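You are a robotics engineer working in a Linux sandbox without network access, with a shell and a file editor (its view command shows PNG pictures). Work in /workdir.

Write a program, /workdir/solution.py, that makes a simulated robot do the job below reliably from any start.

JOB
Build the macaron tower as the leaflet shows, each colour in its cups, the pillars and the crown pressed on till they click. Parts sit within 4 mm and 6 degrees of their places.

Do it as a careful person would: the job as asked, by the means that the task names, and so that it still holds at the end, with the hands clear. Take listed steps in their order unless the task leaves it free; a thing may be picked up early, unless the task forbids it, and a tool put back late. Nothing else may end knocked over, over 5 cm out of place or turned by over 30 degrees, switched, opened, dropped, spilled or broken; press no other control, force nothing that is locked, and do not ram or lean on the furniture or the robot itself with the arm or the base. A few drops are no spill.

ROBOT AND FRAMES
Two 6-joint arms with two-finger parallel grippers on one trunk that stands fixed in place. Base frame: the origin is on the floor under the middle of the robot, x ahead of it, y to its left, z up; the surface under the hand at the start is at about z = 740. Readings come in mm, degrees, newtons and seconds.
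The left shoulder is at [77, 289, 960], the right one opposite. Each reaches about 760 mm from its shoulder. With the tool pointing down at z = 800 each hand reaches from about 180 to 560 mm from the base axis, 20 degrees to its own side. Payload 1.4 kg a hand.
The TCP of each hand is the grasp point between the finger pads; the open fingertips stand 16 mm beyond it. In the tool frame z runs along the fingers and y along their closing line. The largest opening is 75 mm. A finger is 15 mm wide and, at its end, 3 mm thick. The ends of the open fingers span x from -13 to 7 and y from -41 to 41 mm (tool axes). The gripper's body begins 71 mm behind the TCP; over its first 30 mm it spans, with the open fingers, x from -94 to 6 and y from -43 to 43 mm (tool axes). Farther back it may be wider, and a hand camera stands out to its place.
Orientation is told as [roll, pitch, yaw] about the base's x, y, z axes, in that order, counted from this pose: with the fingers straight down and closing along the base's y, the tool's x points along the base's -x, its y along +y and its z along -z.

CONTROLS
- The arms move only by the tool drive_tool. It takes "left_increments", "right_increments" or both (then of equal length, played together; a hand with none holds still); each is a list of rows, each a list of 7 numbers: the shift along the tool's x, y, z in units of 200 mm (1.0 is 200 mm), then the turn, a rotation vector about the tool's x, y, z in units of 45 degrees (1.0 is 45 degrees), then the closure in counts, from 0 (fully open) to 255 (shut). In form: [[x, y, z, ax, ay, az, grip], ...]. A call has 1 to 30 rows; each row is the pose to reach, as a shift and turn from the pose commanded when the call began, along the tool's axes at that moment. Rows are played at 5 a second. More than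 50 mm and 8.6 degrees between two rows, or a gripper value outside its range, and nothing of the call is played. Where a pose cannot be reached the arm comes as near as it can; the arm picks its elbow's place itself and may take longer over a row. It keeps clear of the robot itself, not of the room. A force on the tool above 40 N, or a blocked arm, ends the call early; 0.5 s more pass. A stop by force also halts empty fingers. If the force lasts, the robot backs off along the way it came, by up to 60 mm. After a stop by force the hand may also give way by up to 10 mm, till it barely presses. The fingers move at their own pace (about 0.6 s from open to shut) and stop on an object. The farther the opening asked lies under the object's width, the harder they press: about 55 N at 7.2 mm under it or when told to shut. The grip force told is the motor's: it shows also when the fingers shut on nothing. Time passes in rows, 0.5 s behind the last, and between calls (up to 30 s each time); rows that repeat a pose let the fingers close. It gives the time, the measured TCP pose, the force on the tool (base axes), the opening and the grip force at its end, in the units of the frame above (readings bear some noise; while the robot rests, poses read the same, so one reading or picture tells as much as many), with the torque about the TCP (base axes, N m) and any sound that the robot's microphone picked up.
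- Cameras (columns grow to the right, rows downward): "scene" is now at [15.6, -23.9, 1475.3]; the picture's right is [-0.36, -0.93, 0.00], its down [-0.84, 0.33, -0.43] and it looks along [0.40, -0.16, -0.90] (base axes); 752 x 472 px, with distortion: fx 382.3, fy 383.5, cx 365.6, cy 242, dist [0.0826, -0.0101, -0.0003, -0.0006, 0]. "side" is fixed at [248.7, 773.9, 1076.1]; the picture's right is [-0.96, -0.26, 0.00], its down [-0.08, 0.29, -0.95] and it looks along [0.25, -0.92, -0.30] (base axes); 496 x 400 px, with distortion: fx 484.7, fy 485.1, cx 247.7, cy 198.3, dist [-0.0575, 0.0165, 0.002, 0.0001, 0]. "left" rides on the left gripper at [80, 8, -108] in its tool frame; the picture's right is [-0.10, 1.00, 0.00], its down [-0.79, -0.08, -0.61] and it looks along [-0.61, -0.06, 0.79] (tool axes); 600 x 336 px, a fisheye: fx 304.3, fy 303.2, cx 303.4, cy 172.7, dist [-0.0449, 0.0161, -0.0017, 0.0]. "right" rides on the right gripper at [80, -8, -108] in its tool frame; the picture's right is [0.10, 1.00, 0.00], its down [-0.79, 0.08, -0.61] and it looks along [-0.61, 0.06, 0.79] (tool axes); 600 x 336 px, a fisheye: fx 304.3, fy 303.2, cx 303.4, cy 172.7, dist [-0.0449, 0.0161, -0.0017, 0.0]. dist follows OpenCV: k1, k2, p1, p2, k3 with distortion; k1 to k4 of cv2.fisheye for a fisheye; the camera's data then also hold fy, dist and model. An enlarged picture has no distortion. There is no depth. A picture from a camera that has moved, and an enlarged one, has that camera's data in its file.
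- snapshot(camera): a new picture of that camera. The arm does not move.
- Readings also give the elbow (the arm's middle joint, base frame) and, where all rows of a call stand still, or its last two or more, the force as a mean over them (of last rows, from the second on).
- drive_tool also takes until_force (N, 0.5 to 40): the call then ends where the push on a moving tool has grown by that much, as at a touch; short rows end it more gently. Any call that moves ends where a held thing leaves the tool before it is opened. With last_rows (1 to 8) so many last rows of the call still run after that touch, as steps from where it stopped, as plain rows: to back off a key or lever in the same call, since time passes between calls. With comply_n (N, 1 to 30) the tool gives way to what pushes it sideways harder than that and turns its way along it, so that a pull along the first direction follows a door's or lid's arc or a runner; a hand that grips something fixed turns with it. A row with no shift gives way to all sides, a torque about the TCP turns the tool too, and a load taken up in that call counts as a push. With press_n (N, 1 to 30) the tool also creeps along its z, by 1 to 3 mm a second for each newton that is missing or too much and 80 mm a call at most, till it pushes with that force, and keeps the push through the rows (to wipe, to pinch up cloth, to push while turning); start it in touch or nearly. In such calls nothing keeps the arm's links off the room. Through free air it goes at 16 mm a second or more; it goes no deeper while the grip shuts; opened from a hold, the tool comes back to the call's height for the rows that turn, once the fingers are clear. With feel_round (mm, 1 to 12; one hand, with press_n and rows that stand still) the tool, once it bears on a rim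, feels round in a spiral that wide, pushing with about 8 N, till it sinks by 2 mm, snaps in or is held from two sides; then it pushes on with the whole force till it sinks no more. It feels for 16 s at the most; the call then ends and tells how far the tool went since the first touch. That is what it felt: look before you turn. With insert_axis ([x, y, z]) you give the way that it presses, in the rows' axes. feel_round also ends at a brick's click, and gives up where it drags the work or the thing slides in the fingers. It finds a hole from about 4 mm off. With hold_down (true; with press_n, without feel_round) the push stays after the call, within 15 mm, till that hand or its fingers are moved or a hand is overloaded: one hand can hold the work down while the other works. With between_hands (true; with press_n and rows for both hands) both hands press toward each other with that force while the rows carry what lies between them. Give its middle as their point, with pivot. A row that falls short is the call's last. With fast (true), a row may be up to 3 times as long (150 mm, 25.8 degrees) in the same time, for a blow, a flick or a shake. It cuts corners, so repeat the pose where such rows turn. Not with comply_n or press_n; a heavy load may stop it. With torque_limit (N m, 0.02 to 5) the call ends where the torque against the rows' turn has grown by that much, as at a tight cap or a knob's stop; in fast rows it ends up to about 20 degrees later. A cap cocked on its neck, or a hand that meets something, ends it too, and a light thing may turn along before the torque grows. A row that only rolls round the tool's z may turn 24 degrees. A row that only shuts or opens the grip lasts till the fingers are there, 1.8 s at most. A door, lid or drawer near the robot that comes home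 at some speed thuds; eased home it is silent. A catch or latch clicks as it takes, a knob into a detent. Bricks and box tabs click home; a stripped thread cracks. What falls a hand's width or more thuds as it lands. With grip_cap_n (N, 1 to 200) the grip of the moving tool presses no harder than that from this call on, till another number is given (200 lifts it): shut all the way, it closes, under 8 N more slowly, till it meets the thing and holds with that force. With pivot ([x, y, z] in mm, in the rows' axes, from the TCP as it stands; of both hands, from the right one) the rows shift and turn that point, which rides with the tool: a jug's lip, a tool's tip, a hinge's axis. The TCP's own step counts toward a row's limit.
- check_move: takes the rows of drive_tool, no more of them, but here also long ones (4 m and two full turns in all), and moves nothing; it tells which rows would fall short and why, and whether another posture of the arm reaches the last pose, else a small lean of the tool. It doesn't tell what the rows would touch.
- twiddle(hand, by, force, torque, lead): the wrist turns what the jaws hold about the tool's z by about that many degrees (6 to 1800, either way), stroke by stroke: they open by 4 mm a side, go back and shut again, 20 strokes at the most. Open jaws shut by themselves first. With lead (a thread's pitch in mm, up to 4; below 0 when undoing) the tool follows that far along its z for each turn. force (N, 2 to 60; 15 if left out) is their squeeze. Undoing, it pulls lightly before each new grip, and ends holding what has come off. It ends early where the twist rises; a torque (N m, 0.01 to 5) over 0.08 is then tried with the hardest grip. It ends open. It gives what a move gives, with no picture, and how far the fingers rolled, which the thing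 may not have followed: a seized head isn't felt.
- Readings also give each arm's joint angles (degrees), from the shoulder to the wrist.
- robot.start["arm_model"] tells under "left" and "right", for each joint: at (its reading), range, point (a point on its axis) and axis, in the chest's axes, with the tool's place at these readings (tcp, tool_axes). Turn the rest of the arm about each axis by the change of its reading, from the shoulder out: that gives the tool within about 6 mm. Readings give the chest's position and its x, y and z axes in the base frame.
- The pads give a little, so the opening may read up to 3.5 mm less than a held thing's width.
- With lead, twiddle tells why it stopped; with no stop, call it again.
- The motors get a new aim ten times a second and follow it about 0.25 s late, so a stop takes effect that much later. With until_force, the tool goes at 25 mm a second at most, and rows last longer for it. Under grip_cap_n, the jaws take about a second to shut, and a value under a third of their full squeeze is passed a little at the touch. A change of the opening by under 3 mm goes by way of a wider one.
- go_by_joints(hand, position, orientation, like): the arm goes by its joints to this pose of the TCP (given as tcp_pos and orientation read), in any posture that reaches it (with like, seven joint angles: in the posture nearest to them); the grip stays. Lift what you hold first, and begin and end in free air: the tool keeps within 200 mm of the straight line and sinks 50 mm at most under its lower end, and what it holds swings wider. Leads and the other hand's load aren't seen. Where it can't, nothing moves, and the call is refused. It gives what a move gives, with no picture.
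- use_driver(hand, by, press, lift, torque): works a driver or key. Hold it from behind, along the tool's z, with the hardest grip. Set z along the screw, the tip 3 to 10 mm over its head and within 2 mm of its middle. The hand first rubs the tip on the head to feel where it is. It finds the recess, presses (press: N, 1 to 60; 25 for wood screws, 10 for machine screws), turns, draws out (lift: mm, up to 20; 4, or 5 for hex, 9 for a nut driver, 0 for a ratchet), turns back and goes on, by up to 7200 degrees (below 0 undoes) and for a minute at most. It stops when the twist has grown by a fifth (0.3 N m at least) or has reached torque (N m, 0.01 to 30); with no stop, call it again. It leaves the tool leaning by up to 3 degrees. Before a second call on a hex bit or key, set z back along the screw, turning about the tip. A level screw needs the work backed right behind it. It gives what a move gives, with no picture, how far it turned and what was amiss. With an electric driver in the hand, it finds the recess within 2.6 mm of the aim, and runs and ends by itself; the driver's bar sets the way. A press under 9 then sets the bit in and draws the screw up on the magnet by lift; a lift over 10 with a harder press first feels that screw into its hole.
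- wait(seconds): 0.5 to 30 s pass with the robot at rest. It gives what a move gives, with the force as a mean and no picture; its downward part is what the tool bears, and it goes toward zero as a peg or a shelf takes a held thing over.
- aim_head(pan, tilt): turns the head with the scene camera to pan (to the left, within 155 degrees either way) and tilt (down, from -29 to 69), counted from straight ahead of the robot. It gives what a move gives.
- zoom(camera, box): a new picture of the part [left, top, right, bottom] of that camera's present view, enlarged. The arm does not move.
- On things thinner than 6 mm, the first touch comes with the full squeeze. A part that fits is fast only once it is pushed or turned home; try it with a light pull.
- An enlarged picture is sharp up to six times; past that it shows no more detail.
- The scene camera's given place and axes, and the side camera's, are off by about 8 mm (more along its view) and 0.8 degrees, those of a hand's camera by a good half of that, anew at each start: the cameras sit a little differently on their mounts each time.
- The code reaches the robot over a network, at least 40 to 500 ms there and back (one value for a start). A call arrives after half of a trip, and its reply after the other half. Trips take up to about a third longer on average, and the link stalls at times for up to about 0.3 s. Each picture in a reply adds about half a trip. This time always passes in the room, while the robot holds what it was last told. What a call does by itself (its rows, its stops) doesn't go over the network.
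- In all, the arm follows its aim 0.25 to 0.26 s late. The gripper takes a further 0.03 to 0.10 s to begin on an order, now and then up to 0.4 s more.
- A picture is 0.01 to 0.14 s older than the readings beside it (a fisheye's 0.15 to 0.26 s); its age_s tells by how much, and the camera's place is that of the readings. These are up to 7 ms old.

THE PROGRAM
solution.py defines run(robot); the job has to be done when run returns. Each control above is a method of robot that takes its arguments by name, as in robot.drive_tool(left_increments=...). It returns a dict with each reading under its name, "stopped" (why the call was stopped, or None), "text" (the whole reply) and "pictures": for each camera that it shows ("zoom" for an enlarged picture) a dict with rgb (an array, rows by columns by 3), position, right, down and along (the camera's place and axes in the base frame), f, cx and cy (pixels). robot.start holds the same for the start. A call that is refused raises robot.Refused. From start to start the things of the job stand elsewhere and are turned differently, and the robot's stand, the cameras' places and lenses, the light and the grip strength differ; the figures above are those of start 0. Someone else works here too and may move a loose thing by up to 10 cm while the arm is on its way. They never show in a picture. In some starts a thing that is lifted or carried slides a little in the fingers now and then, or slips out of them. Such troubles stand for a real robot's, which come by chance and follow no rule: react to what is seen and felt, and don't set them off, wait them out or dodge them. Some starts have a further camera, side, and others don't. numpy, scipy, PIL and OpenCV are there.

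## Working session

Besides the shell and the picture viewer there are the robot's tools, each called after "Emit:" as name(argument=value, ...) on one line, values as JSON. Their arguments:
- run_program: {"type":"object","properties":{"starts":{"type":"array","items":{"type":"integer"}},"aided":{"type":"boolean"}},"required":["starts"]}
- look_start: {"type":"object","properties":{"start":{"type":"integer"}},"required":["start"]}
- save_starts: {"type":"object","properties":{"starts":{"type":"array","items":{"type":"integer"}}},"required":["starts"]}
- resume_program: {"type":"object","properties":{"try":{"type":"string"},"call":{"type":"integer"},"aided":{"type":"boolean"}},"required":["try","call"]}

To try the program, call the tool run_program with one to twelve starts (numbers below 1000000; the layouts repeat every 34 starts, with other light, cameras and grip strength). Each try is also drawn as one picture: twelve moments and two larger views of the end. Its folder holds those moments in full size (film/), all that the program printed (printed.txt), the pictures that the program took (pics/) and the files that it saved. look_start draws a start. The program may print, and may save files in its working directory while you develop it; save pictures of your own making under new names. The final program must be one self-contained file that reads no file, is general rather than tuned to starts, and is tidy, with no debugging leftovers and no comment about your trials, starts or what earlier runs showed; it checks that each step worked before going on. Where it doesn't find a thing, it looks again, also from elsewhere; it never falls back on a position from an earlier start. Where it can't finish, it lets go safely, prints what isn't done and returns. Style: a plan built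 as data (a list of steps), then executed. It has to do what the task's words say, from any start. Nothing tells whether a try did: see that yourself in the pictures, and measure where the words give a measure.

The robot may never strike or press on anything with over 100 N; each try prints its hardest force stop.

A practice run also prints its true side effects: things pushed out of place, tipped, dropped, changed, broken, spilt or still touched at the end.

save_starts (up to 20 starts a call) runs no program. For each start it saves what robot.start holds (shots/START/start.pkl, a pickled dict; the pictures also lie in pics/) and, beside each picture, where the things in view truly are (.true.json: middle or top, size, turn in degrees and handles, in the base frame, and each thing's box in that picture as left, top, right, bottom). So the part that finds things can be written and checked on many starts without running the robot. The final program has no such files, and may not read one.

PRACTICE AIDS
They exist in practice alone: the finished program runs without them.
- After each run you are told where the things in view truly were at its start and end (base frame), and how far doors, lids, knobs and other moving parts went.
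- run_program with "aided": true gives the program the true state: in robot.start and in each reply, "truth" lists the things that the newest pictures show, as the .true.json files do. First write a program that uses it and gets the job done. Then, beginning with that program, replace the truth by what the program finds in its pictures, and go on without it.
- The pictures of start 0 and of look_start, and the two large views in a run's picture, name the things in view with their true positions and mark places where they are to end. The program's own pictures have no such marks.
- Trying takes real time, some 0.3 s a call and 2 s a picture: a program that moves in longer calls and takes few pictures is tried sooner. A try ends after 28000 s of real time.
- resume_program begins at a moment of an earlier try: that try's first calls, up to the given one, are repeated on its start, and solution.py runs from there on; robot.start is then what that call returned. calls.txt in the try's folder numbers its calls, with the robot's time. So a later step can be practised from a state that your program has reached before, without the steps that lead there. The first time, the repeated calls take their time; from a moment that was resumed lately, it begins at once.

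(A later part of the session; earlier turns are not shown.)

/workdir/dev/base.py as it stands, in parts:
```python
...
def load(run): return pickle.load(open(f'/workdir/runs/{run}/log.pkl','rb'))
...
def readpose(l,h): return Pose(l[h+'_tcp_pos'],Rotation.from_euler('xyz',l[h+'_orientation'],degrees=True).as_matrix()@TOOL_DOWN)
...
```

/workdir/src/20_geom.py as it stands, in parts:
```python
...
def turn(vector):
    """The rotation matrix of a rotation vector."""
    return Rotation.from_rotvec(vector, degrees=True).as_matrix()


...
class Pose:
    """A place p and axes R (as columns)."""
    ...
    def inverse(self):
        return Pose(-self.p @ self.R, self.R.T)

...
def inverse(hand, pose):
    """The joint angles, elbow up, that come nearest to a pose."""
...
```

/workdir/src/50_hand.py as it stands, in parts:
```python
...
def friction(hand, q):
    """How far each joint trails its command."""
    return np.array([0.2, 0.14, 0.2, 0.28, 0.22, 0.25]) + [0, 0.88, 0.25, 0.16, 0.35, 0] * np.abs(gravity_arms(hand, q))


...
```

```bash
cd /workdir && awk '/STEP 15/{f=1} f' runs/030_start29/notes.txt | grep -E "STEP|VERDICT|TROUBLE|tower|touch|>>|UNTW" | cut -c1-150; echo; awk '/^\[156\]  DRAG/{f=1} f' runs/030_start23/notes.txt | head -42| grep -v -E "jaw|settled" | cut -c1-150
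```

```text
[557] STEP 15 ('fill', 'purple', 'small tier', 150) t 1217.7
[562]   touch [-0.4  0.1 -0.3  0.  -0.1 -0.1] F [ 0.7 -1.   0.6]
[569]   touch [-0.1 -1.3  6.2 -0.1  0.3 -0.1] F [ 0.5 -2.2  4.2]
[578]   touch [ 0.2 -0.3  0.5 -0.  -0.   0.1] F [-0.2 -0.8  1.9]
[583]   tower small tier [-1.5 -1.7 -0.8 -0.4] z0 0.2 twist 0.1 
[585]   touch [-0.5 -0.1  0.6  0.1  0.1  0.1] F [-2.3 -0.4  0.3]
[588]   tower small tier [-0.7  1.   0.4 -0.1] z0 0.6 twist -0.0 
[589]   VERDICT purple [ 0.3  1.1 -0.1] 0.94 62
[589] STEP 16 ('fill', 'purple', 'small tier', 270) t 1291.0
[594]   touch [ 3.7  0.6  5.2 -0.1 -0.8 -0.2] F [-1.   1.8  1.3]
[597]   touch [ 1.6  0.4  4.  -0.  -0.4  0.2] F [-1.9 -0.1  1.3]
[598]   touch [ 1.5  0.4  3.3 -0.  -0.4 -0.1] F [ 1.3 -0.2  1.3]
[605]   touch [ 2.4 -1.8  5.4 -0.5 -0.6 -0.1] F [-0.6  0.6  2.5]
[612]   touch [ 0.9  1.7 -0.2  0.2 -0.2  0.1] F [-0.1  0.1  0.2]
[617]   tower small tier [ 2.  -1.  -0.9 -0.4] z0 -0.3 twist -0.5 
[620]   touch [-0.2 -0.3 -0.5 -0.  -0.2 -0.1] F [3.3 2.7 0.1]
[623]   tower small tier [-0.4  2.   0.4  0.8] z0 0.1 twist 0.3 
[624]   VERDICT purple [-0.2  0.5  0.2] 0.88 63
[624] STEP 17 ('press', 'crown', 'small tier') t 1369.1
[629]   touch [-0.3 -0.5  0.5  0.  -0.  -0.1] F [-3.9 -0.1  1.1]
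[634]   tower small tier [0.2 1.2 1.7 0.3] z0 1.7 twist 0.6 
[636]   touch [-0.1  0.2 -1.2  0.1 -0.1 -0. ] F [5.6 1.8 0.3]
[637]   touch [ 0.1  0.7  3.3  0.2 -0.3  0.1] F [3.7 1.4 2.9]
[638]   >> {'press_n': 25} heard: snap at [ 516.  -107.1  946.2] F [-5.3 -1.6 19.7]
[639]   >> {'press_n': 1} at [ 516.4 -107.1  948. ] F [-6.8 -3.5  7.2]
[640]   >> {} heard: pop at [ 520.6 -107.   929.4] F [-0.4  0.8  4. ]
[642]   tower small tier [-1.9 -1.4 -1.   3.3] z0 0.7 twist 3.9 
[642]   VERDICT crown [ 2.5  1.3 -1.4] 0.92 49
[642] STEP 18 ('fill', 'blue', 'crown', 0) t 1414.3
[650]   touch [ 0.7 -0.9 -2.  -0.4  0.3  0.1] F [-0.9  0.3  0.4]
[655]   tower small tier [  3.   -1.3  -1.1 -28.7] z0 -0.4 twist -24.8 
[658]   touch [ 0.5 -0.2  2.2 -0.1 -0.   0. ] F [3.4 1.6 0.9]
[659]   >> {} heard: snap at [ 520.9 -109.4  966.5] F [-3.8 -1.5  1.9]
[662]   tower small tier [-1.  -0.9  0.5  1.7] z0 0.1 twist -23.1 
[663]   VERDICT blue [1.6 0.3 0. ] 0.96 69

[156]  DRAG pink [737.  -37.3 738.1] right lean 57 cost 17.6 -> [733.3  -9.6 738.1]
[159]   located pink [ 4.8 -2.   0.1 -0. ]
[162]   touch [ 5.3 -2.7 15.  -0.5 -2.  -0.9] F [-5.5 -2.6  4.1]
[163]   touch [ 4.5 -2.5  8.1  0.2 -1.4 -0.5] F [-2.4 -1.7  1.5]
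[167]   located pink [-0.2  3.9  0.1 -0.3]
[167]   dragged to [739.5 -19.6 738.3]
[167]  take green [639.6  60.  742.3] left lean 38 cost 10.3 -> [383.  -8. 744.]
[170]   located green [ 5.2 -4.5 -0.5 -0.2]
[175]   touch [-2.3  1.5 -2.8  0.2  0.4  0. ] F [-3.1  1.8  0.7]
[177]   touch [-1.5  0.4 -2.9 -0.1  0.2 -0.1] F [ 3.6 -1.  -0.3]
[179]   held w 39.9 off [-0.5  0.3  0.2]
[182]   load [-0.9  0.2  0.5  0.1  2.4 -0.4]
[184]   touch [ 0.8 -2.3  4.5 -0.2 -0.3 -0.1] F [-0.1  0.5  2.5]
[186]  DRAG pink [739.5 -19.6 738.3] left lean 68 cost 9.6 -> [743.2   8.2 738.3]
[191]   located pink [-0.9 -4.3 -1.   0.3]
[194]   touch [-3.1  1.1 -5.9  0.1  0.  -0.1] F [-0.1 -0.2 -0.7]
[195]   touch [ 5.3 -3.4 28.2 -1.1 -2.6 -0. ] F [-3.   1.7  1.2]
[197]   located pink [ -1.  -12.   -0.5  -0.2]
[197]   dragged to [739.7 -20.  736.8]
[197]  DRAG pink [739.7 -20.  736.8] left lean 68 cost 16.8 -> [722.6 -42.2 736.8]
[200]   located pink [-1.1 -0.8 -5.4 -0.3]
[203]   touch [ -3.4   3.  -12.3   0.3   1.4  -0.1] F [-0.3 -0.3  0.5]
[204]   touch [ 3.9 -1.1 18.4 -0.7 -1.3  0. ] F [-3.6  2.   1.4]
[206]   MOVED pink [728.8 -33.5 731.4] [741.6 -27.  736.5]
[206]   located pink [12.9  6.2  4.7 -5.3]
[206]   dragged to [741.8 -27.3 736.1]
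[206]   !! TROUBLE in attempt : the pink is out of reach
[208]   !! TROUBLE in attempt : the pink is out of reach
[208]   !! TROUBLE in attempt : the pink is out of reach
[208]   !! TROUBLE in attempt : the pink is out of reach
[208]   !! TROUBLE in attempt : the pink is out of reach
[208]   !! TROUBLE in attempt : the pink is out of reach
[208]   !! TROUBLE in attempt : the pink is out of reach
```

```bash
cd /workdir && python3 dev/see.py 030_start23 167 190 197 200 206 2>&1 | tail -3; python3 - <<'E'
import pickle
V=pickle.load(open('/workdir/runs/030_start23/views.pkl','rb'));print([k for k in V if k>150])
E
```

```text
    L,V=_L[run];s=V[call];b=Builder(FakeRobot(dict(s['readings'])));load_state(b,s)
                  ~^^^^^^
KeyError: 190
[155, 156, 159, 165, 167, 170, 181, 182, 189, 191, 197, 200, 206]
```

```bash
cd /workdir && python3 - <<'E'
exec(open('/workdir/dev/base.py').read())
np.set_printoptions(precision=1,suppress=True,linewidth=200)
L=load('030_start29')
for i in range(635,660):
    e=L[i];r=e['r'];k=e.get('k',{})
    if e['c']=='drive_tool':
        rows=k.get('right_increments') or k.get('left_increments');h='right' if 'right_increments' in k else 'left'
        T=[t for t in r.get('truth',[]) if 'small' in t['name']] if r.get('truth') else ''
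        print(i,h,len(rows),np.array(rows[-1])*[200,200,200,45,45,45,1],{a:b for a,b in k.items() if 'incre' not in a and a!='insert_axis'},'t',r['t'],r[h+'_tcp_pos'],r[h+'_orientation'],r[h+'_grip_width'],r[h+'_contact_force'],r.get('heard'))
    else:
        print(i,e['c'],[(t['yaw'],t['centre'],t.get('tilt')) for t in r.get('truth',[]) if 'small' in t['name']])
print(L[638]['r']['text'][-400:])
E
python3 dev/see.py 030_start29 633 642 655 662
```

```text
635 right 17 [  7.9   1.7  24.9   0.   -2.5   0.6 255. ] {} t 1396.2 [520.4, -106.9, 972.1] [-0.4, -22.9, 28.2] 47.4 [4.2, 0.9, 0.9] None
636 right 14 [  6.3  -1.2  13.8   0.4   0.2   0.  255. ] {} t 1399.9 [520.4, -107.0, 955.3] [-0.5, -23.0, 28.1] 47.4 [5.6, 1.8, 0.3] None
637 right 7 [  3.5   0.1   8.3  -0.    0.    0.  255. ] {} t 1402.2 [520.7, -106.5, 950.9] [-0.5, -23.2, 28.2] 47.4 [3.7, 1.4, 2.9] None
638 right 15 [  0   0   0   0   0   0 255] {'press_n': 25} t 1406.0 [521.3, -106.2, 946.0] [-1.0, -27.8, 28.3] 47.4 [-5.3, -1.6, 19.7] snap
639 right 15 [  0   0   0   0   0   0 255] {'press_n': 1} t 1409.9 [521.5, -106.3, 947.7] [-0.8, -25.8, 28.2] 47.4 [-6.8, -3.5, 7.2] None
640 right 3 [ 2.2 -1.2  4.3 -0.2  0.7 -0.1 44. ] {} t 1411.5 [525.8, -106.2, 929.1] [-0.9, -24.5, 28.1] 62.3 [-0.4, 0.8, 4.0] pop
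641 right 10 [-12.3  -0.6 -17.6  -0.2   2.1   0.1  44. ] {} t 1414.3 [529.4, -104.8, 937.6] [-0.6, -21.2, 28.0] 62.4 [-4.1, -1.7, -1.2] None
642 snapshot [(154.0, [521.0, -110.0, 891.0], 0)]
643 right 3 [ 3.4 -1.7 10.8  0.2  0.9  0.  68. ] {} t 1417.2 [531.0, -105.0, 930.6] [-0.8, -20.8, 27.9] 55.3 [-2.0, -1.0, 0.0] None
644 right 19 [127.4 257.4  86.6 -13.8 -10.4 -26.2  68. ] {} t 1421.9 [330.0, 77.2, 801.1] [0.9, -30.6, 56.7] 55.3 [-1.1, -1.4, 0.2] None
645 snapshot [(126.0, [521.0, -111.0, 891.0], 0)]
646 right 15 [ -4.3   7.2 -15.6   3.2  30.5   4.2  68. ] {} t 1426.4 [324.4, 80.9, 816.7] [-0.6, -0.9, 52.5] 55.3 [-3.1, -4.5, -0.6] None
647 snapshot [(126.0, [521.0, -111.0, 891.0], 0)]
648 right 15 [ -1.1  -9.2  10.3  -2.4 -30.4  -4.3  68. ] {} t 1430.8 [331.2, 77.1, 809.7] [0.0, -31.4, 56.9] 55.3 [0.1, -0.7, 1.5] None
649 right 7 [17.3  3.5 29.9 -0.2 -0.1 -0.4 68. ] {} t 1433.0 [330.6, 79.5, 774.8] [0.1, -31.3, 57.2] 55.3 [0.5, -0.6, 0.6] None
650 right 5 [ 4.3 -4.6  6.8  0.7 -0.1  0.3 68. ] {} t 1434.9 [332.7, 78.2, 766.3] [-0.1, -31.2, 57.2] 55.3 [-0.9, 0.3, 0.4] None
651 right 3 [ -5.6   1.1  -2.6  -0.4  -0.3  -0.1 255. ] {'grip_cap_n': 25} t 1437.2 [333.1, 79.1, 767.0] [-0.1, -31.5, 57.2] 41.3 [0.4, -0.5, 0.3] None
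652 right 8 [-30.6  -0.3 -43.5   0.1  -1.1  -0.  255. ] {} t 1439.6 [331.5, 77.3, 808.5] [0.0, -31.0, 57.2] 41.3 [0.4, 1.1, -2.3] None
653 right 19 [ -48.  -257.3 -193.6   15.5   -0.1   24.6  255. ] {} t 1444.4 [516.6, -111.0, 999.8] [-0.2, -31.3, 28.3] 41.3 [2.8, 1.8, -0.3] None
654 snapshot [(126.0, [521.0, -111.0, 891.0], 0)]
655 zoom [(126.0, [521.0, -111.0, 891.0], 0)]
656 right 10 [ 13.1  -1.5  34.7  -0.6   8.4   6.1 255. ] {} t 1448.5 [522.3, -106.6, 974.6] [3.3, -24.2, 22.1] 39.4 [-3.1, -1.3, -1.4] None
657 right 3 [ -0.3  -2.6  -0.3   0.5  -0.1  -0.5 255. ] {} t 1450.0 [523.0, -108.6, 974.0] [3.1, -24.0, 22.1] 39.4 [-3.8, -1.6, -2.5] None
658 right 7 [ -0.3   0.1  -1.1   0.   -1.5  -0.1 255. ] {} t 1452.2 [524.1, -108.9, 968.4] [3.0, -24.3, 22.2] 39.4 [3.4, 1.6, 0.9] None
659 right 18 [  8.1   0.5  17.8  -0.5   1.5   0.1 255. ] {} t 1456.6 [525.7, -108.6, 966.1] [3.2, -25.4, 21.8] 39.4 [-3.8, -1.5, 1.9] snap
ght_mean force: [-0.11, -0.65, 14.63]
right_torque: [-0.01, 0.29, 0.04]
right_grip_width: 47.4
right_grasp_force: 60.2
right_joint angles: [22.7, 35.9, 0.0, 66.6, 49.6, 88.4, -5.0]
right_elbow: [220.1, -232.0, 1174.0]
right joints allow a turn about the tool's z of: [120.0, -110.0]
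chest position: [-0.6, 0.1, 959.9]
chest axes: [[1.0, 0.0, 0.0005], [0.0, 1.0, 0.0], [-0.0005, 0.0, 1.0]]
heard: snap
```

View /workdir/dev/t.png

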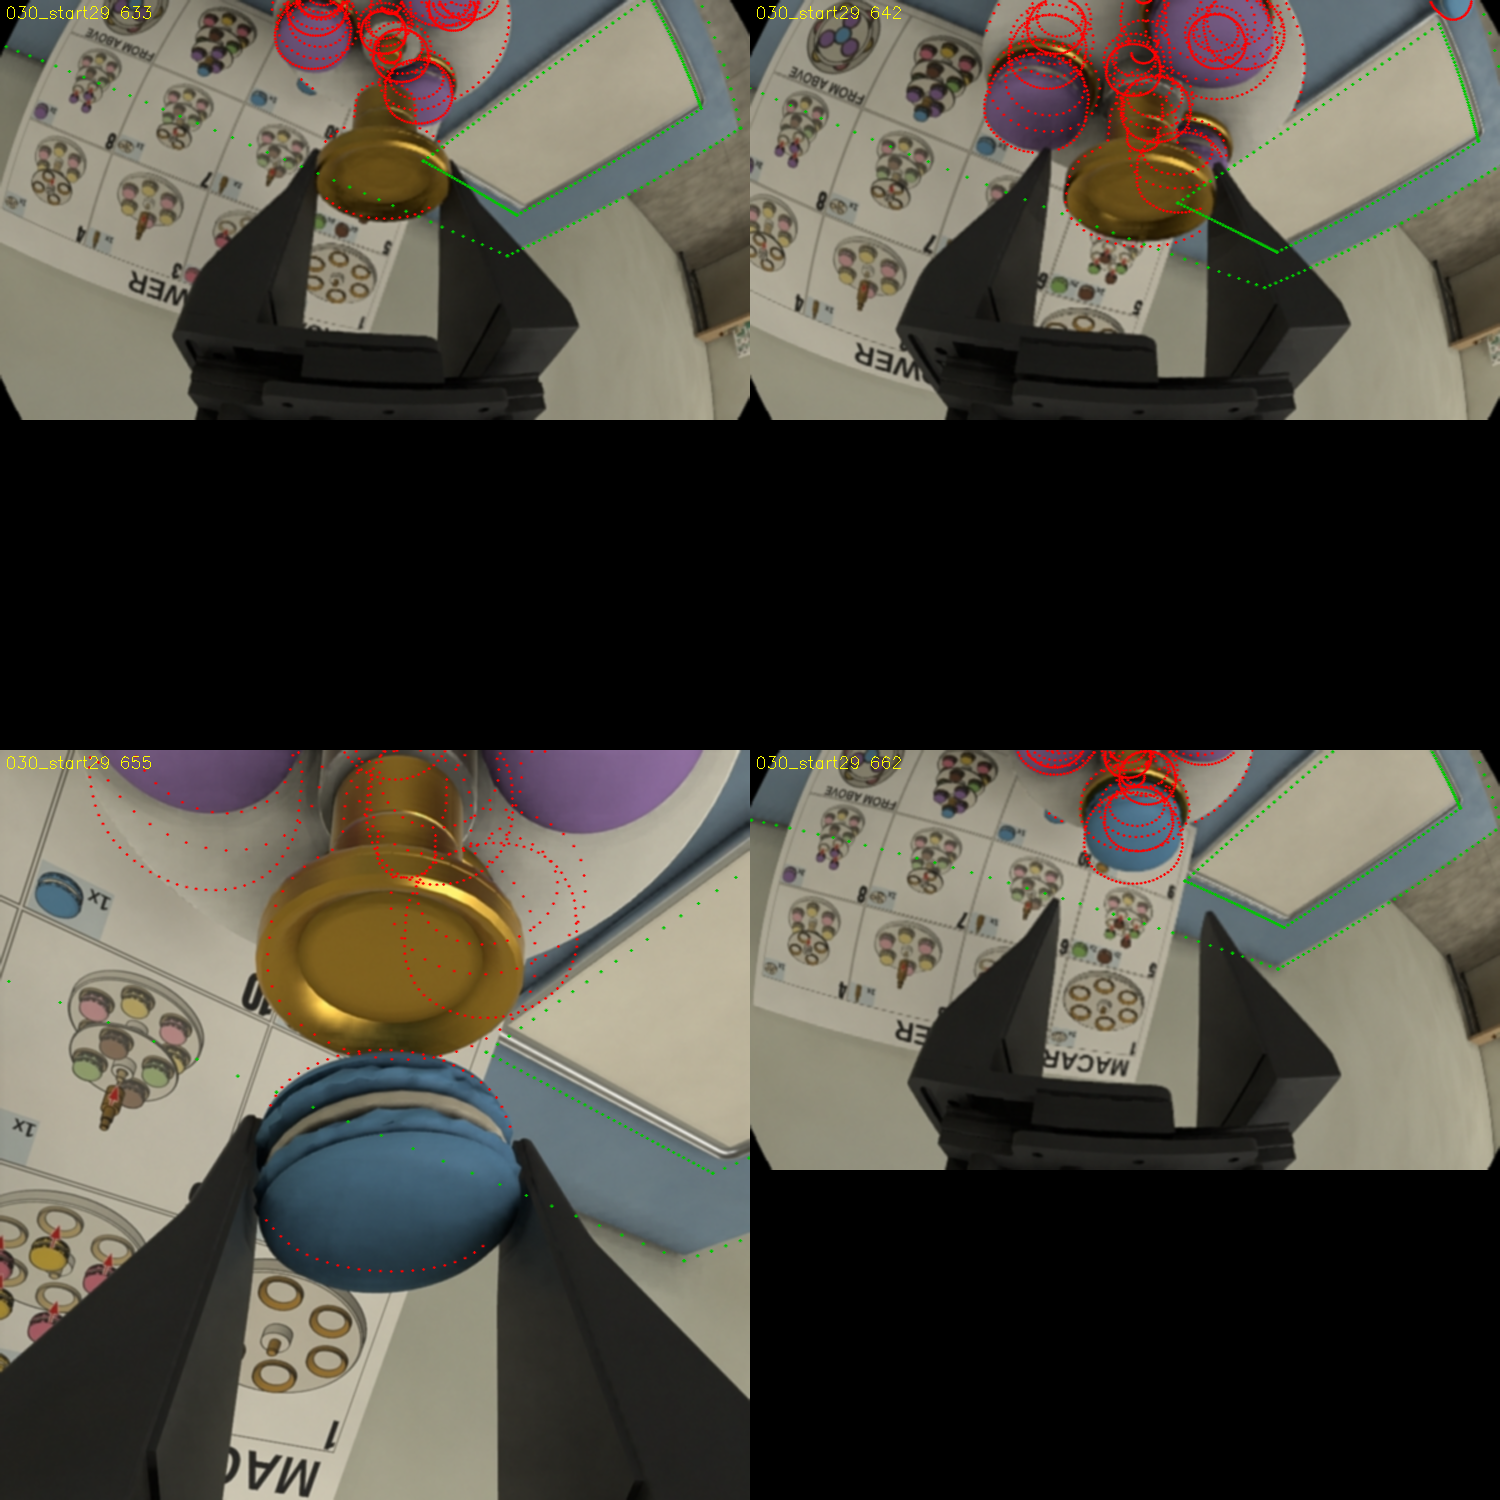

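```bash
cd /workdir && grep -H -E ">>" runs/02[0-9]*/notes.txt runs/030*/notes.txt | grep -v -E "^[^:]*:\[[0-9]+\]   >> \{\} heard: snap at" | cut -c6-170 | head -50; grep -h -c "heard: snap" runs/029*/notes.txt runs/030*/notes.txt | tr '\n' ' '; python3 dev/see.py 030_start23 167 191 197 206
```

```text
020_start1/notes.txt:[377]   >> {'press_n': 25} heard: snap at [ 461.6 -203.8  871.6] F [-1.3  2.7 21.7]
020_start1/notes.txt:[378]   >> {'press_n': 1} at [ 462.  -203.9  873.1] F [-3.7 -0.4  4.2]
020_start2/notes.txt:[168]   >> {'press_n': 25} heard: snap at [ 418.8 -185.3  812.9] F [ 1.7  0.5 24.2]
020_start2/notes.txt:[169]   >> {'press_n': 1} at [ 418.6 -184.7  814.5] F [-0.1 -0.6  4.2]
020_start2/notes.txt:[311]   >> {'press_n': 25} heard: snap at [ 421.4 -185.6  871.9] F [ 1.9 -2.1 22.8]
020_start2/notes.txt:[312]   >> {'press_n': 1} at [ 421.5 -185.6  873.5] F [-3.4 -1.2  3.2]
020_start8/notes.txt:[278]   >> {} stopped in row 7 (right hand): the held thing left the tool; the commanded pose is now the measured one at [542.8 -16.9 816.1] F [
022_start27/notes.txt:[365]   >> {'press_n': 25} heard: snap at [ 422.7 -383.8  873.2] F [-0.7 -1.1 23.7]
022_start27/notes.txt:[366]   >> {'press_n': 1} at [ 423.1 -383.9  874.4] F [-3.1 -0.3  3.3]
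023_start0/notes.txt:[140]   >> {'press_n': 6, 'comply_n': 1} at [ 403.8 -262.4  787. ] F [0.3 0.4 7.5]
023_start0/notes.txt:[155]   >> {'press_n': 6, 'comply_n': 1} at [ 403.5 -261.3  782.6] F [-1.6 -0.6  7.6]
023_start0/notes.txt:[172]   >> {'press_n': 6, 'comply_n': 1} at [ 405.2 -262.7  783.6] F [0.6 0.1 7.7]
024_start29/notes.txt:[150]   >> {} stopped in row 7 (right hand): the held thing left the tool; the commanded pose is now the measured one at [ 460.9 -140.3  834.8]
029_start11/notes.txt:[268]   >> {'press_n': 25} heard: snap at [ 489.3 -169.3  813.8] F [ 1.4 -0.9 22.4]
029_start11/notes.txt:[269]   >> {'press_n': 1} at [ 489.8 -169.3  815.5] F [-3.6 -1.5  3.6]
029_start16/notes.txt:[468]   >> {'press_n': 25} heard: snap at [ 447.6 -200.5  871.9] F [-0.9 -1.2 22.4]
029_start16/notes.txt:[469]   >> {'press_n': 1} at [ 447.3 -200.8  875.8] F [-2.1 -2.   4.9]
029_start24/notes.txt:[358]   >> {'press_n': 25} heard: snap at [ 521.5 -202.7  811.1] F [-5.8 -1.5 21.2]
029_start24/notes.txt:[359]   >> {'press_n': 1} at [ 520.6 -202.5  816.3] F [3.2 1.3 5.2]
029_start24/notes.txt:[504]   >> {'press_n': 25} heard: snap at [ 520.7 -204.1  868.8] F [-3.1  1.9 21. ]
029_start24/notes.txt:[505]   >> {'press_n': 1} at [ 519.9 -204.2  872. ] F [-6.2 -1.8  4.3]
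030_start11/notes.txt:[252]   >> {'press_n': 25} heard: snap at [ 489.4 -168.2  810.8] F [ 1.8 -1.1 22.3]
030_start11/notes.txt:[253]   >> {'press_n': 1} at [ 489.7 -168.1  812.3] F [-1.4 -0.9  5.2]
030_start12/notes.txt:[225]   >> {} left hand out of reach, approached as far as the arm can: row 2 (row 2: the arm is stretched; short by 12.0 mm and 0.0 degrees) a
030_start12/notes.txt:[284]   >> {'press_n': 25} heard: snap at [ 472.2 -245.6  815.4] F [ 1.5  0.4 23.4]
030_start12/notes.txt:[285]   >> {'press_n': 1} at [ 472.5 -245.   816.4] F [-4.1 -2.1  4.7]
030_start21/notes.txt:[234]   >> {'press_n': 25} heard: snap at [ 431.7 -252.2  815.4] F [-3.8 -0.6 24.2]
030_start21/notes.txt:[235]   >> {'press_n': 1} at [ 432.  -252.7  818.5] F [-1.   0.4  2. ]
030_start29/notes.txt:[638]   >> {'press_n': 25} heard: snap at [ 516.  -107.1  946.2] F [-5.3 -1.6 19.7]
030_start29/notes.txt:[639]   >> {'press_n': 1} at [ 516.4 -107.1  948. ] F [-6.8 -3.5  7.2]
030_start29/notes.txt:[640]   >> {} heard: pop at [ 520.6 -107.   929.4] F [-0.4  0.8  4. ]
1 2 3 1 0 3 3 1 3 3 3 0 4 3 0 3 
```

View /workdir/dev/t.png

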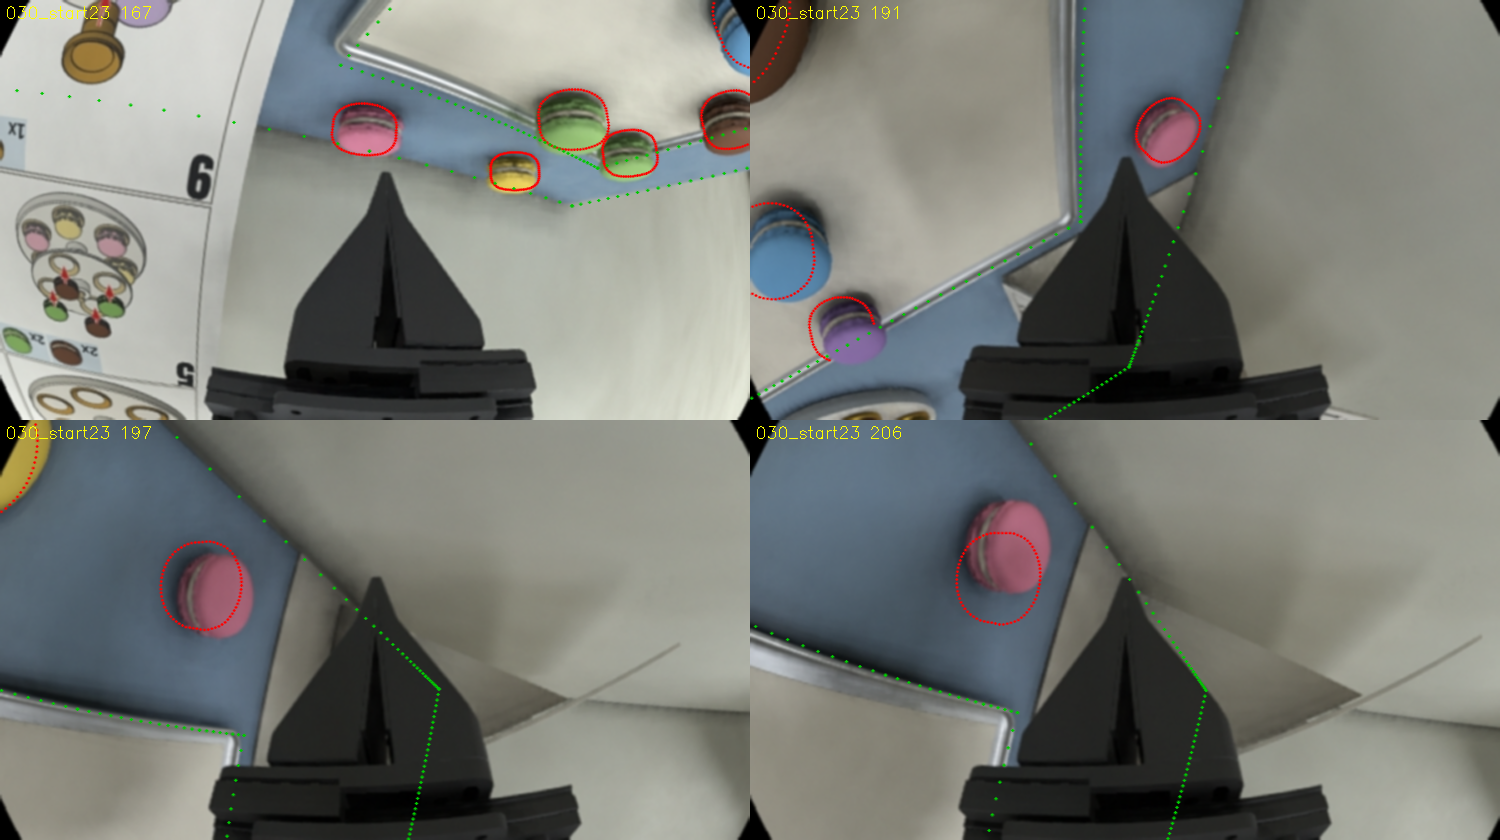

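```bash
cd /workdir && cat > dev/jt.py <<'E'
# jt.py RUN hand a b : commanded against measured joints (commanded pose integrated from the start)
exec(open('/workdir/dev/base.py').read())
np.set_printoptions(precision=1,suppress=True,linewidth=200)
run,h,a,b=sys.argv[1],sys.argv[2],int(sys.argv[3]),int(sys.argv[4])
L=load(run);C=readpose(L[0]['r'],h)
for i,e in enumerate(L[1:b+1],1):
    rows=e.get('k',{}).get(h+'_increments')
    if rows:
        C0=C;C=C0@Pose(np.array(rows[-1][:3])*200,turn(np.array(rows[-1][3:6])*45));r=e['r']
        if 'commanded pose is now' in r['text']: C=readpose(r,h)
        if i>=a:
            q=np.array(r[h+'_joint angles'])[[0,1,3,4,5,6]]
            print(i,len(rows),'q',q,'cmd-q',inverse(h,C)-q,'fric',friction(h,q)[1:4].round(2),'pos',np.array(r[h+'_tcp_pos']),'cmd-pos',C.p-r[h+'_tcp_pos'],'F',r[h+'_contact_force'])
E
python3 dev/jt.py 030_start23 left 190 206; python3 dev/jt.py 030_start12 left 217 228;  python3 dev/jt.py 030_start21 left 335 365 | tail -12; grep -n DRAG runs/030_start21/notes.txt | cut -c1-120
```

```text
190 12 q [ 27.2  72.3  38.4  33.1  92.4 -57.8] cmd-q [ 0.2 -1.3  1.  -0.8  0.3  0.2] fric [1.  0.4 0.4] pos [652.9  45.1 802.8] cmd-pos [ 1.4 -2.8 10.4] F [-5.3, 3.2, -0.1]
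192 14 q [ 27.5  89.3  31.4  -3.1  81.3 -93.1] cmd-q [-0.1  1.  -0.4 -0.6 -0.5 -0.5] fric [1.  0.4 0.4] pos [727.9 -26.4 777.9] cmd-pos [-0.5 -0.6 -6.6] F [2.9, -1.5, -1.2]
193 10 q [ 27.2  97.2  22.1  -0.7  81.  -93.3] cmd-q [-0.3 -1.   0.9 -1.2 -0.3 -0.4] fric [1.  0.4 0.4] pos [727.7 -23.  744.4] cmd-pos [ 4.   0.1 10.9] F [1.8, -1.7, -1.3]
194 8 q [ 27.2  99.2  20.6  -3.1  81.  -93.3] cmd-q [-0.3  0.2 -1.3  0.2 -0.3 -0.4] fric [1.  0.4 0.4] pos [729.  -23.9 740.2] cmd-pos [3.8 0.5 7.2] F [-0.1, -0.2, -0.7]
195 25 q [ 24.7  90.   34.5 -10.5  78.8 -94.3] cmd-q [-0.3  1.  -0.9  0.7 -0.5 -0.3] fric [1.  0.4 0.4] pos [742.   -1.4 773.9] cmd-pos [-0.3  2.8 -8.2] F [-3.0, 1.7, 1.2]
196 8 q [ 24.6  80.9  42.5  -9.8  78.8 -94.3] cmd-q [-0.2 -0.9 -0.6  0.7 -0.5 -0.3] fric [1.  0.4 0.4] pos [741.5  -0.4 821.7] cmd-pos [ 3.2  0.4 13.8] F [1.0, -0.4, -1.1]
198 3 q [ 24.7  80.5  43.2 -10.4  78.8 -94.3] cmd-q [-0.1 -0.  -0.9  0.6 -0.1 -0.1] fric [1.  0.4 0.4] pos [741.   -0.8 823.6] cmd-pos [ 1.8 -0.6  4.8] F [2.1, -1.1, -0.7]
199 5 q [ 24.8  85.9  34.3  -4.   80.2 -93.8] cmd-q [ 0.1  0.8 -0.1  0.   0.3  0.4] fric [1.  0.4 0.4] pos [744.5   0.9 802.3] cmd-pos [ -3.   -0.3 -11.1] F [3.4, -2.5, -0.7]
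201 4 q [ 24.9  88.8  32.2  -4.6  80.6 -93.6] cmd-q [ 0.   0.6  0.6 -1.2 -0.1  0.2] fric [1.  0.4 0.4] pos [743.4   1.1 783.9] cmd-pos [-1.9 -0.5 -7.5] F [-0.5, 0.2, 1.2]
202 9 q [ 24.9  94.8  26.6  -4.8  80.2 -93.4] cmd-q [ 0.  -0.1  0.9  0.  -0.3  0. ] fric [1.  0.4 0.4] pos [741.    0.4 753.2] cmd-pos [-2.5 -0.4 -4.6] F [3.3, -2.2, -0.4]
203 11 q [ 24.6 100.   20.6  -2.5  79.8 -93.5] cmd-q [-0.  -0.2 -0.2 -0.3  0.1 -0.4] fric [1.  0.4 0.4] pos [737.9   4.2 728.5] cmd-pos [2.1 0.1 4.9] F [-0.3, -0.3, 0.5]
204 22 q [ 27.4  92.4  32.   -9.3  82.6 -92.6] cmd-q [ 0.3  0.3 -0.2 -0.1  0.3  0.2] fric [1.  0.4 0.4] pos [729.3 -21.7 758.5] cmd-pos [-2.  -2.1 -3.4] F [-3.6, 2.0, 1.4]
205 8 q [ 27.4  83.   42.   -8.8  82.6 -92.5] cmd-q [ 0.3 -1.1 -1.2  0.6  0.3  0.1] fric [1.  0.4 0.4] pos [724.8 -20.  794.1] cmd-pos [ 4.  -4.6 21.2] F [-1.6, 0.4, -1.2]
217 5 q [15.3 87.  19.4 24.9 84.8 -6.1] cmd-q [ 0.1 -1.5 -0.1 -0.7  0.1  0.1] fric [1.  0.4 0.4] pos [719.9 108.1 770.4] cmd-pos [ 7.5 -3.  20.8] F [5.0, -1.4, -2.3]
218 5 q [15.3 89.2 17.1 23.2 84.8 -6.1] cmd-q [ 0.1 -0.7  2.2 -0.9  0.1  0.1] fric [1.  0.4 0.4] pos [726.  106.3 766.5] cmd-pos [-1.7 -0.3 -5.7] F [-2.0, 0.1, 0.5]
219 5 q [15.3 86.3 18.5 24.7 84.5 -6. ] cmd-q [ 0.1 -0.8  0.8 -0.6 -0.1 -0. ] fric [1.  0.4 0.4] pos [725.6 105.8 785.9] cmd-pos [ 1.8 -2.2  6. ] F [1.9, -0.9, -0.3]
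220 5 q [15.3 85.9 22.5 22.  84.6 -6.1] cmd-q [ 0.1  2.  -3.2  2.1  0.2 -0.5] fric [1.  0.4 0.4] pos [721.5 106.9 769.6] cmd-pos [-0.8  0.4 -6.4] F [3.6, -0.3, 0.1]
221 6 q [15.4 86.3 21.5 23.5 84.7 -6.1] cmd-q [ 0.   1.  -2.2  1.2  0.1 -0.5] fric [1.  0.4 0.4] pos [719.3 107.5 768.5] cmd-pos [ 2.  -0.4  0. ] F [-1.3, 0.2, 0.1]
222 5 q [15.4 87.9 16.2 25.8 84.7 -6.1] cmd-q [ 0.  -1.1  3.1 -1.4  0.1 -0.5] fric [1.  0.4 0.4] pos [724.4 106.  781. ] cmd-pos [ 0.1  0.2 -5.6] F [-1.2, -0.7, 0.9]
223 4 q [15.4 87.8 15.4 25.6 84.6 -6.5] cmd-q [ 0.  -1.3  3.9 -1.6  0.2 -0.1] fric [1.  0.4 0.4] pos [728.3 105.4 788.7] cmd-pos [-1.6  0.2 -9. ] F [-1.4, -0.5, 1.2]
224 7 q [15.4 88.3 17.8 22.7 84.8 -6.3] cmd-q [ 0.  -1.   1.5 -0.5  0.   0.2] fric [1.  0.4 0.4] pos [727.7 106.1 772.7] cmd-pos [ 2.1 -1.7  2.9] F [2.4, -1.2, -0.5]
225 7 q [15.3 84.4 16.6 22.4 84.8 -6.3] cmd-q [ 0.1 -4.6  2.7  4.   0.   0.3] fric [1.  0.5 0.4] pos [743.3 102.1 829.1] cmd-pos [-7.6  0.5 23. ] F [-3.2, 0.8, 1.7]
226 3 q [15.3 85.5 19.3 21.7 84.8 -6.3] cmd-q [-0.1 -4.4 -0.   4.6 -0.2 -0. ] fric [1.  0.4 0.4] pos [735.2 105.  798.8] cmd-pos [-1.8  0.3 38.8] F [-1.5, 0.6, -0.3]
227 17 q [11.7 70.2 50.9  4.9 86.  81.6] cmd-q [-0.2 -4.5 -2.2  5.8  0.2  0.5] fric [1.  0.4 0.4] pos [731.5 105.2 830.2] cmd-pos [ 2.8  2.2 51.2] F [-0.9, 0.0, 0.2]
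228 5 q [11.6 75.  52.9 -1.9 86.1 85.7] cmd-q [-0.3 -4.7  2.1  3.5  0.2  0.3] fric [1.  0.4 0.4] pos [729.4 106.7 782.6] cmd-pos [-2.4  4.2 29.2] F [-0.5, 0.8, 0.9]
350 7 q [ 25.4  72.4  59.8 -16.6  77.5 -95.4] cmd-q [-0.1 -1.2  0.2  0.5 -0.1 -0.1] fric [1.  0.4 0.4] pos [710.7  -1.3 817.9] cmd-pos [ 1.3 -0.2 10.4] F [4.1, -1.1, -1.5]
352 3 q [ 25.5  72.4  59.8 -16.8  77.5 -95.4] cmd-q [-0.1 -0.1  0.   0.   0.   0. ] fric [1.  0.4 0.4] pos [710.3  -2.7 818.1] cmd-pos [0.4 0.8 0.4] F [1.7, -1.7, -0.8]
353 17 q [24.8 65.5 57.4 -4.5 86.8 -6.4] cmd-q [-0.1 -0.8 -0.4  0.4  0.2  0.2] fric [1.  0.4 0.4] pos [683.6   6.7 833.9] cmd-pos [ 2.8  1.  11.3] F [7.3, -3.6, -2.3]
354 17 q [24.  58.6 55.2  8.1 96.  85.3] cmd-q [-0.  -0.8 -0.6  0.6  0.5  0.2] fric [1.  0.4 0.4] pos [687.6  -8.6 921.3] cmd-pos [ 2.   1.2 13.1] F [0.2, 0.1, -0.9]
355 9 q [24.1 74.4 48.1  0.2 97.6 96.2] cmd-q [-0.1  0.9 -0.5 -0.5  0.   0.1] fric [1.  0.4 0.4] pos [710.2 -13.9 822. ] cmd-pos [ 0.9 -0.  -4.8] F [-3.0, 0.9, 2.1]
357 3 q [23.9 75.6 48.1 -1.1 96.5 95.5] cmd-q [-0.1  1.  -0.6 -0.6 -0.2 -0.2] fric [1.  0.4 0.4] pos [709.2 -14.6 812.4] cmd-pos [ 0.7  0.3 -6.4] F [-3.9, 0.1, 1.4]
358 7 q [23.9 78.8 47.3 -3.4 96.7 95.7] cmd-q [-0.1  1.1 -1.  -0.3  0.1  0.2] fric [1.  0.4 0.4] pos [708.8 -13.3 787.4] cmd-pos [ 1.8  0.5 -4.9] F [-3.7, 2.2, 1.2]
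359 6 q [24.1 80.7 46.5 -5.8 96.7 95.7] cmd-q [ 0.1  1.9 -2.   1.   0.1 -0.3] fric [1.  0.4 0.4] pos [709.9 -16.9 778.5] cmd-pos [ -1.2  -0.6 -12.3] F [-3.7, 2.2, 1.8]
360 24 q [ 22.1  75.1  58.3 -12.2  95.   94.9] cmd-q [-0.3 -0.6  0.4  0.1 -0.3 -0.6] fric [1.  0.4 0.4] pos [701.7   8.  779.6] cmd-pos [0.7 2.7 3.5] F [4.0, -2.4, -0.7]
361 7 q [22.  68.9 60.3 -8.  94.9 94.4] cmd-q [-0.2 -1.1  0.2  0.6 -0.2 -0.1] fric [1.  0.4 0.4] pos [702.1   9.5 823.7] cmd-pos [0.8 1.  9.3] F [3.7, -2.2, -2.5]
363 3 q [22.  68.9 60.4 -8.  95.  94.4] cmd-q [ 0.  -0.1 -0.3  0.  -0.1  0. ] fric [1.  0.4 0.4] pos [701.2   9.2 822.5] cmd-pos [ 1.4 -0.7  3.2] F [-0.2, -0.8, -0.4]
364 6 q [23.7 73.4 50.2 -1.2 97.  95.9] cmd-q [ 0.2  1.1 -1.2  0.9  0.6  0.5] fric [1.  0.4 0.4] pos [709.3  -9.9 823. ] cmd-pos [-1.  -1.4 -8.3] F [-4.5, 2.6, 1.2]
228:[339]  DRAG brown [723.4  -3.5 738.9] left lean 63 cost 4.1 -> [703.6  16.3 738.9]
235:[351]  DRAG brown [710.4   6.4 740.2] left lean 57 cost 1.9 -> [699.7  32.3 740.2]
242:[362]  DRAG brown [708.3  10.9 739.3] left lean 57 cost 1.9 -> [694.3  35.2 739.3]
249:[371]  DRAG brown [700.3  21.3 739.5] left lean 57 cost 1.4 -> [693.   48.3 739.5]
256:[382]  DRAG brown [696.7  30.6 740.1] left lean 50 cost 1.4 -> [693.   58.4 740.1]
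```

```bash
cd /workdir && awk '/STEP 18/{f=1} f' runs/030_start3/notes.txt | head -24 | cut -c1-150; python3 dev/map.py 030_start3; python3 dev/jt.py 030_start3 right 408 424
```

```text
[410] STEP 18 ('fill', 'blue', 'crown', 0) t 829.1
[410]  take blue [172.8  77.5 741.6] right lean 10 cost 6.9 -> [ 314.4 -180.1  945.3]
[411]   jaw 55.0 [-0.1  0.2  0.1]
[414]   located blue [-0.2  1.8  1.6  0. ]
[414]   !! TROUBLE in take : the right hand finds no free way
[414]  take blue [172.6  79.2 743.1] right lean 10 cost 6.9 -> [ 314.4 -180.1  945.3]
[416]   located blue [ 2.2 -1.1  1.1  0.1]
[416]   !! TROUBLE in take : the right hand finds no free way
[416]  take blue [174.7  78.1 744.2] right lean 10 cost 6.9 -> [ 314.4 -180.1  945.3]
[418]   located blue [ 0.1 -0.8  1.7 -0.3]
[418]   !! TROUBLE in take : the right hand finds no free way
[418]  take blue [174.9  77.3 745.9] right lean 10 cost 6.9 -> [ 314.4 -180.1  945.3]
[420]   located blue [ 0.4 -0.1  1.4 -0.1]
[423]   settled 0 [1.  1.2 1. ]
[424]   touch [ 0.1 -1.3 -1.7 -0.4  0.2 -0.1] F [0.6 0.1 1.2]
[425]   jaw 0 [ 0.  -0.1 -0.1]
[426]   held w 39.9 off [-0.   0.1  1.8]
[429]   load [ 1.1 -0.  -1.3 -0.  -1.4 -0. ]
[429]   tower small tier [ 1.4  3.8  0.9 -0.1] z0 2.2 twist -0.7 
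[430]   settled 0 [ 0.8 -1.5 -1.2]
[431]   touch [ 0.5  0.7 -1.6 -0.   0.1  0.1] F [-2.1 -0.7 -1.3]
[433]   jaw 55.0 [-0.1 -0.2  0.7]
[435]   tower small tier [-0.4  0.4 -0.9  0.1] z0 1.3 twist -0.6 
[436]   VERDICT blue [ 1.1 -0.5 -0.1] 1.00 72
408 3 q [22.9 12.8 98.7 68.1 90.2  5.4] cmd-q [ 0.1 -0.5  0.3 -0.1 -0.   0. ] fric [0.6 0.4 0.3] pos [ 322.4 -185.2  943. ] cmd-pos [-0.9  0.   0.8] F [-0.4, -0.4, 0.8]
409 8 q [22.8 12.1 89.2 78.1 90.2  5.3] cmd-q [ 0.2  0.2 -0.4  0.3 -0.   0.1] fric [0.6 0.4 0.3] pos [ 322.6 -186.   988. ] cmd-pos [-0.5  1.   0.7] F [-1.9, -0.5, -1.3]
411 3 q [22.8 12.1 89.2 78.1 90.2  5.3] cmd-q [ 0.1 -0.3  0.1 -0.  -0.1  0. ] fric [0.6 0.4 0.3] pos [ 322.5 -185.8  988.1] cmd-pos [-1.   0.3  0.9] F [-0.7, -0.3, -0.9]
412 18 q [ 51.3  10.4 100.7  56.7  85.8 -55. ] cmd-q [ 0.3 -0.6  0.3 -0.3 -0.3 -0.1] fric [0.6 0.4 0.3] pos [294.1 -46.1 944.9] cmd-pos [-1.9  1.8  1.9] F [0.0, -0.9, -0.1]
413 12 q [ 68.9   7.9 116.1  43.   83.  -91.8] cmd-q [ 0.2 -0.6  0.6 -0.4 -0.1 -0.4] fric [0.5 0.4 0.3] pos [207.7  17.4 896.3] cmd-pos [-1.5  0.   1.2] F [1.0, 1.1, -0.5]
415 3 q [ 68.7   7.9 116.1  43.   83.  -92.2] cmd-q [-0.   0.7 -0.8  0.6 -0.1 -0.1] fric [0.5 0.4 0.3] pos [208.8  16.7 896.2] cmd-pos [ 0.3  1.8 -0.2] F [-0.5, -1.7, -0.1]
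417 9 q [ 74.5  26.7  87.3  66.2  90.2 -87.2] cmd-q [ 0.4  1.  -0.8  0.5  0.4  0.7] fric [0.7 0.4 0.3] pos [205.4  57.7 910.7] cmd-pos [-0.9  1.7 -1.9] F [-1.1, -2.3, -1.4]
419 3 q [ 74.5  26.7  87.3  66.3  90.4 -86.8] cmd-q [ 0.4  0.9 -1.   0.7  0.2  0.5] fric [0.7 0.4 0.3] pos [205.6  57.1 911.1] cmd-pos [-1.3  1.6 -1.2] F [-0.3, -2.9, -0.1]
421 16 q [67.5 30.1 81.7 71.3 85.6 -4.1] cmd-q [-0.1  0.6 -0.3  0.3 -0.5  0.6] fric [0.7 0.4 0.3] pos [183.4  22.7 916.3] cmd-pos [-1.3  0.6 -2.2] F [-0.1, 1.4, -0.5]
422 18 q [62.1 43.8 85.  56.4 81.5 58.6] cmd-q [-0.1  0.8  0.1 -0.2 -0.2 -0. ] fric [0.8 0.4 0.3] pos [186.5  71.6 813.9] cmd-pos [-0.7 -1.9 -5.4] F [0.3, -0.1, 0.4]
423 7 q [62.1 48.  86.4 50.8 81.4 58.2] cmd-q [-0.1  0.5  0.8 -0.6 -0.1 -0. ] fric [0.8 0.4 0.3] pos [187.6  72.8 778.5] cmd-pos [-1.9 -3.8 -6.1] F [0.0, 0.0, 0.1]
424 6 q [62.  49.2 87.3 49.2 81.4 58.4] cmd-q [ 0.   0.3  0.6 -0.6 -0.1  0.3] fric [0.8 0.4 0.3] pos [186.6  70.2 766.8] cmd-pos [-1.6 -2.1 -4. ] F [0.6, 0.1, 1.2]
```

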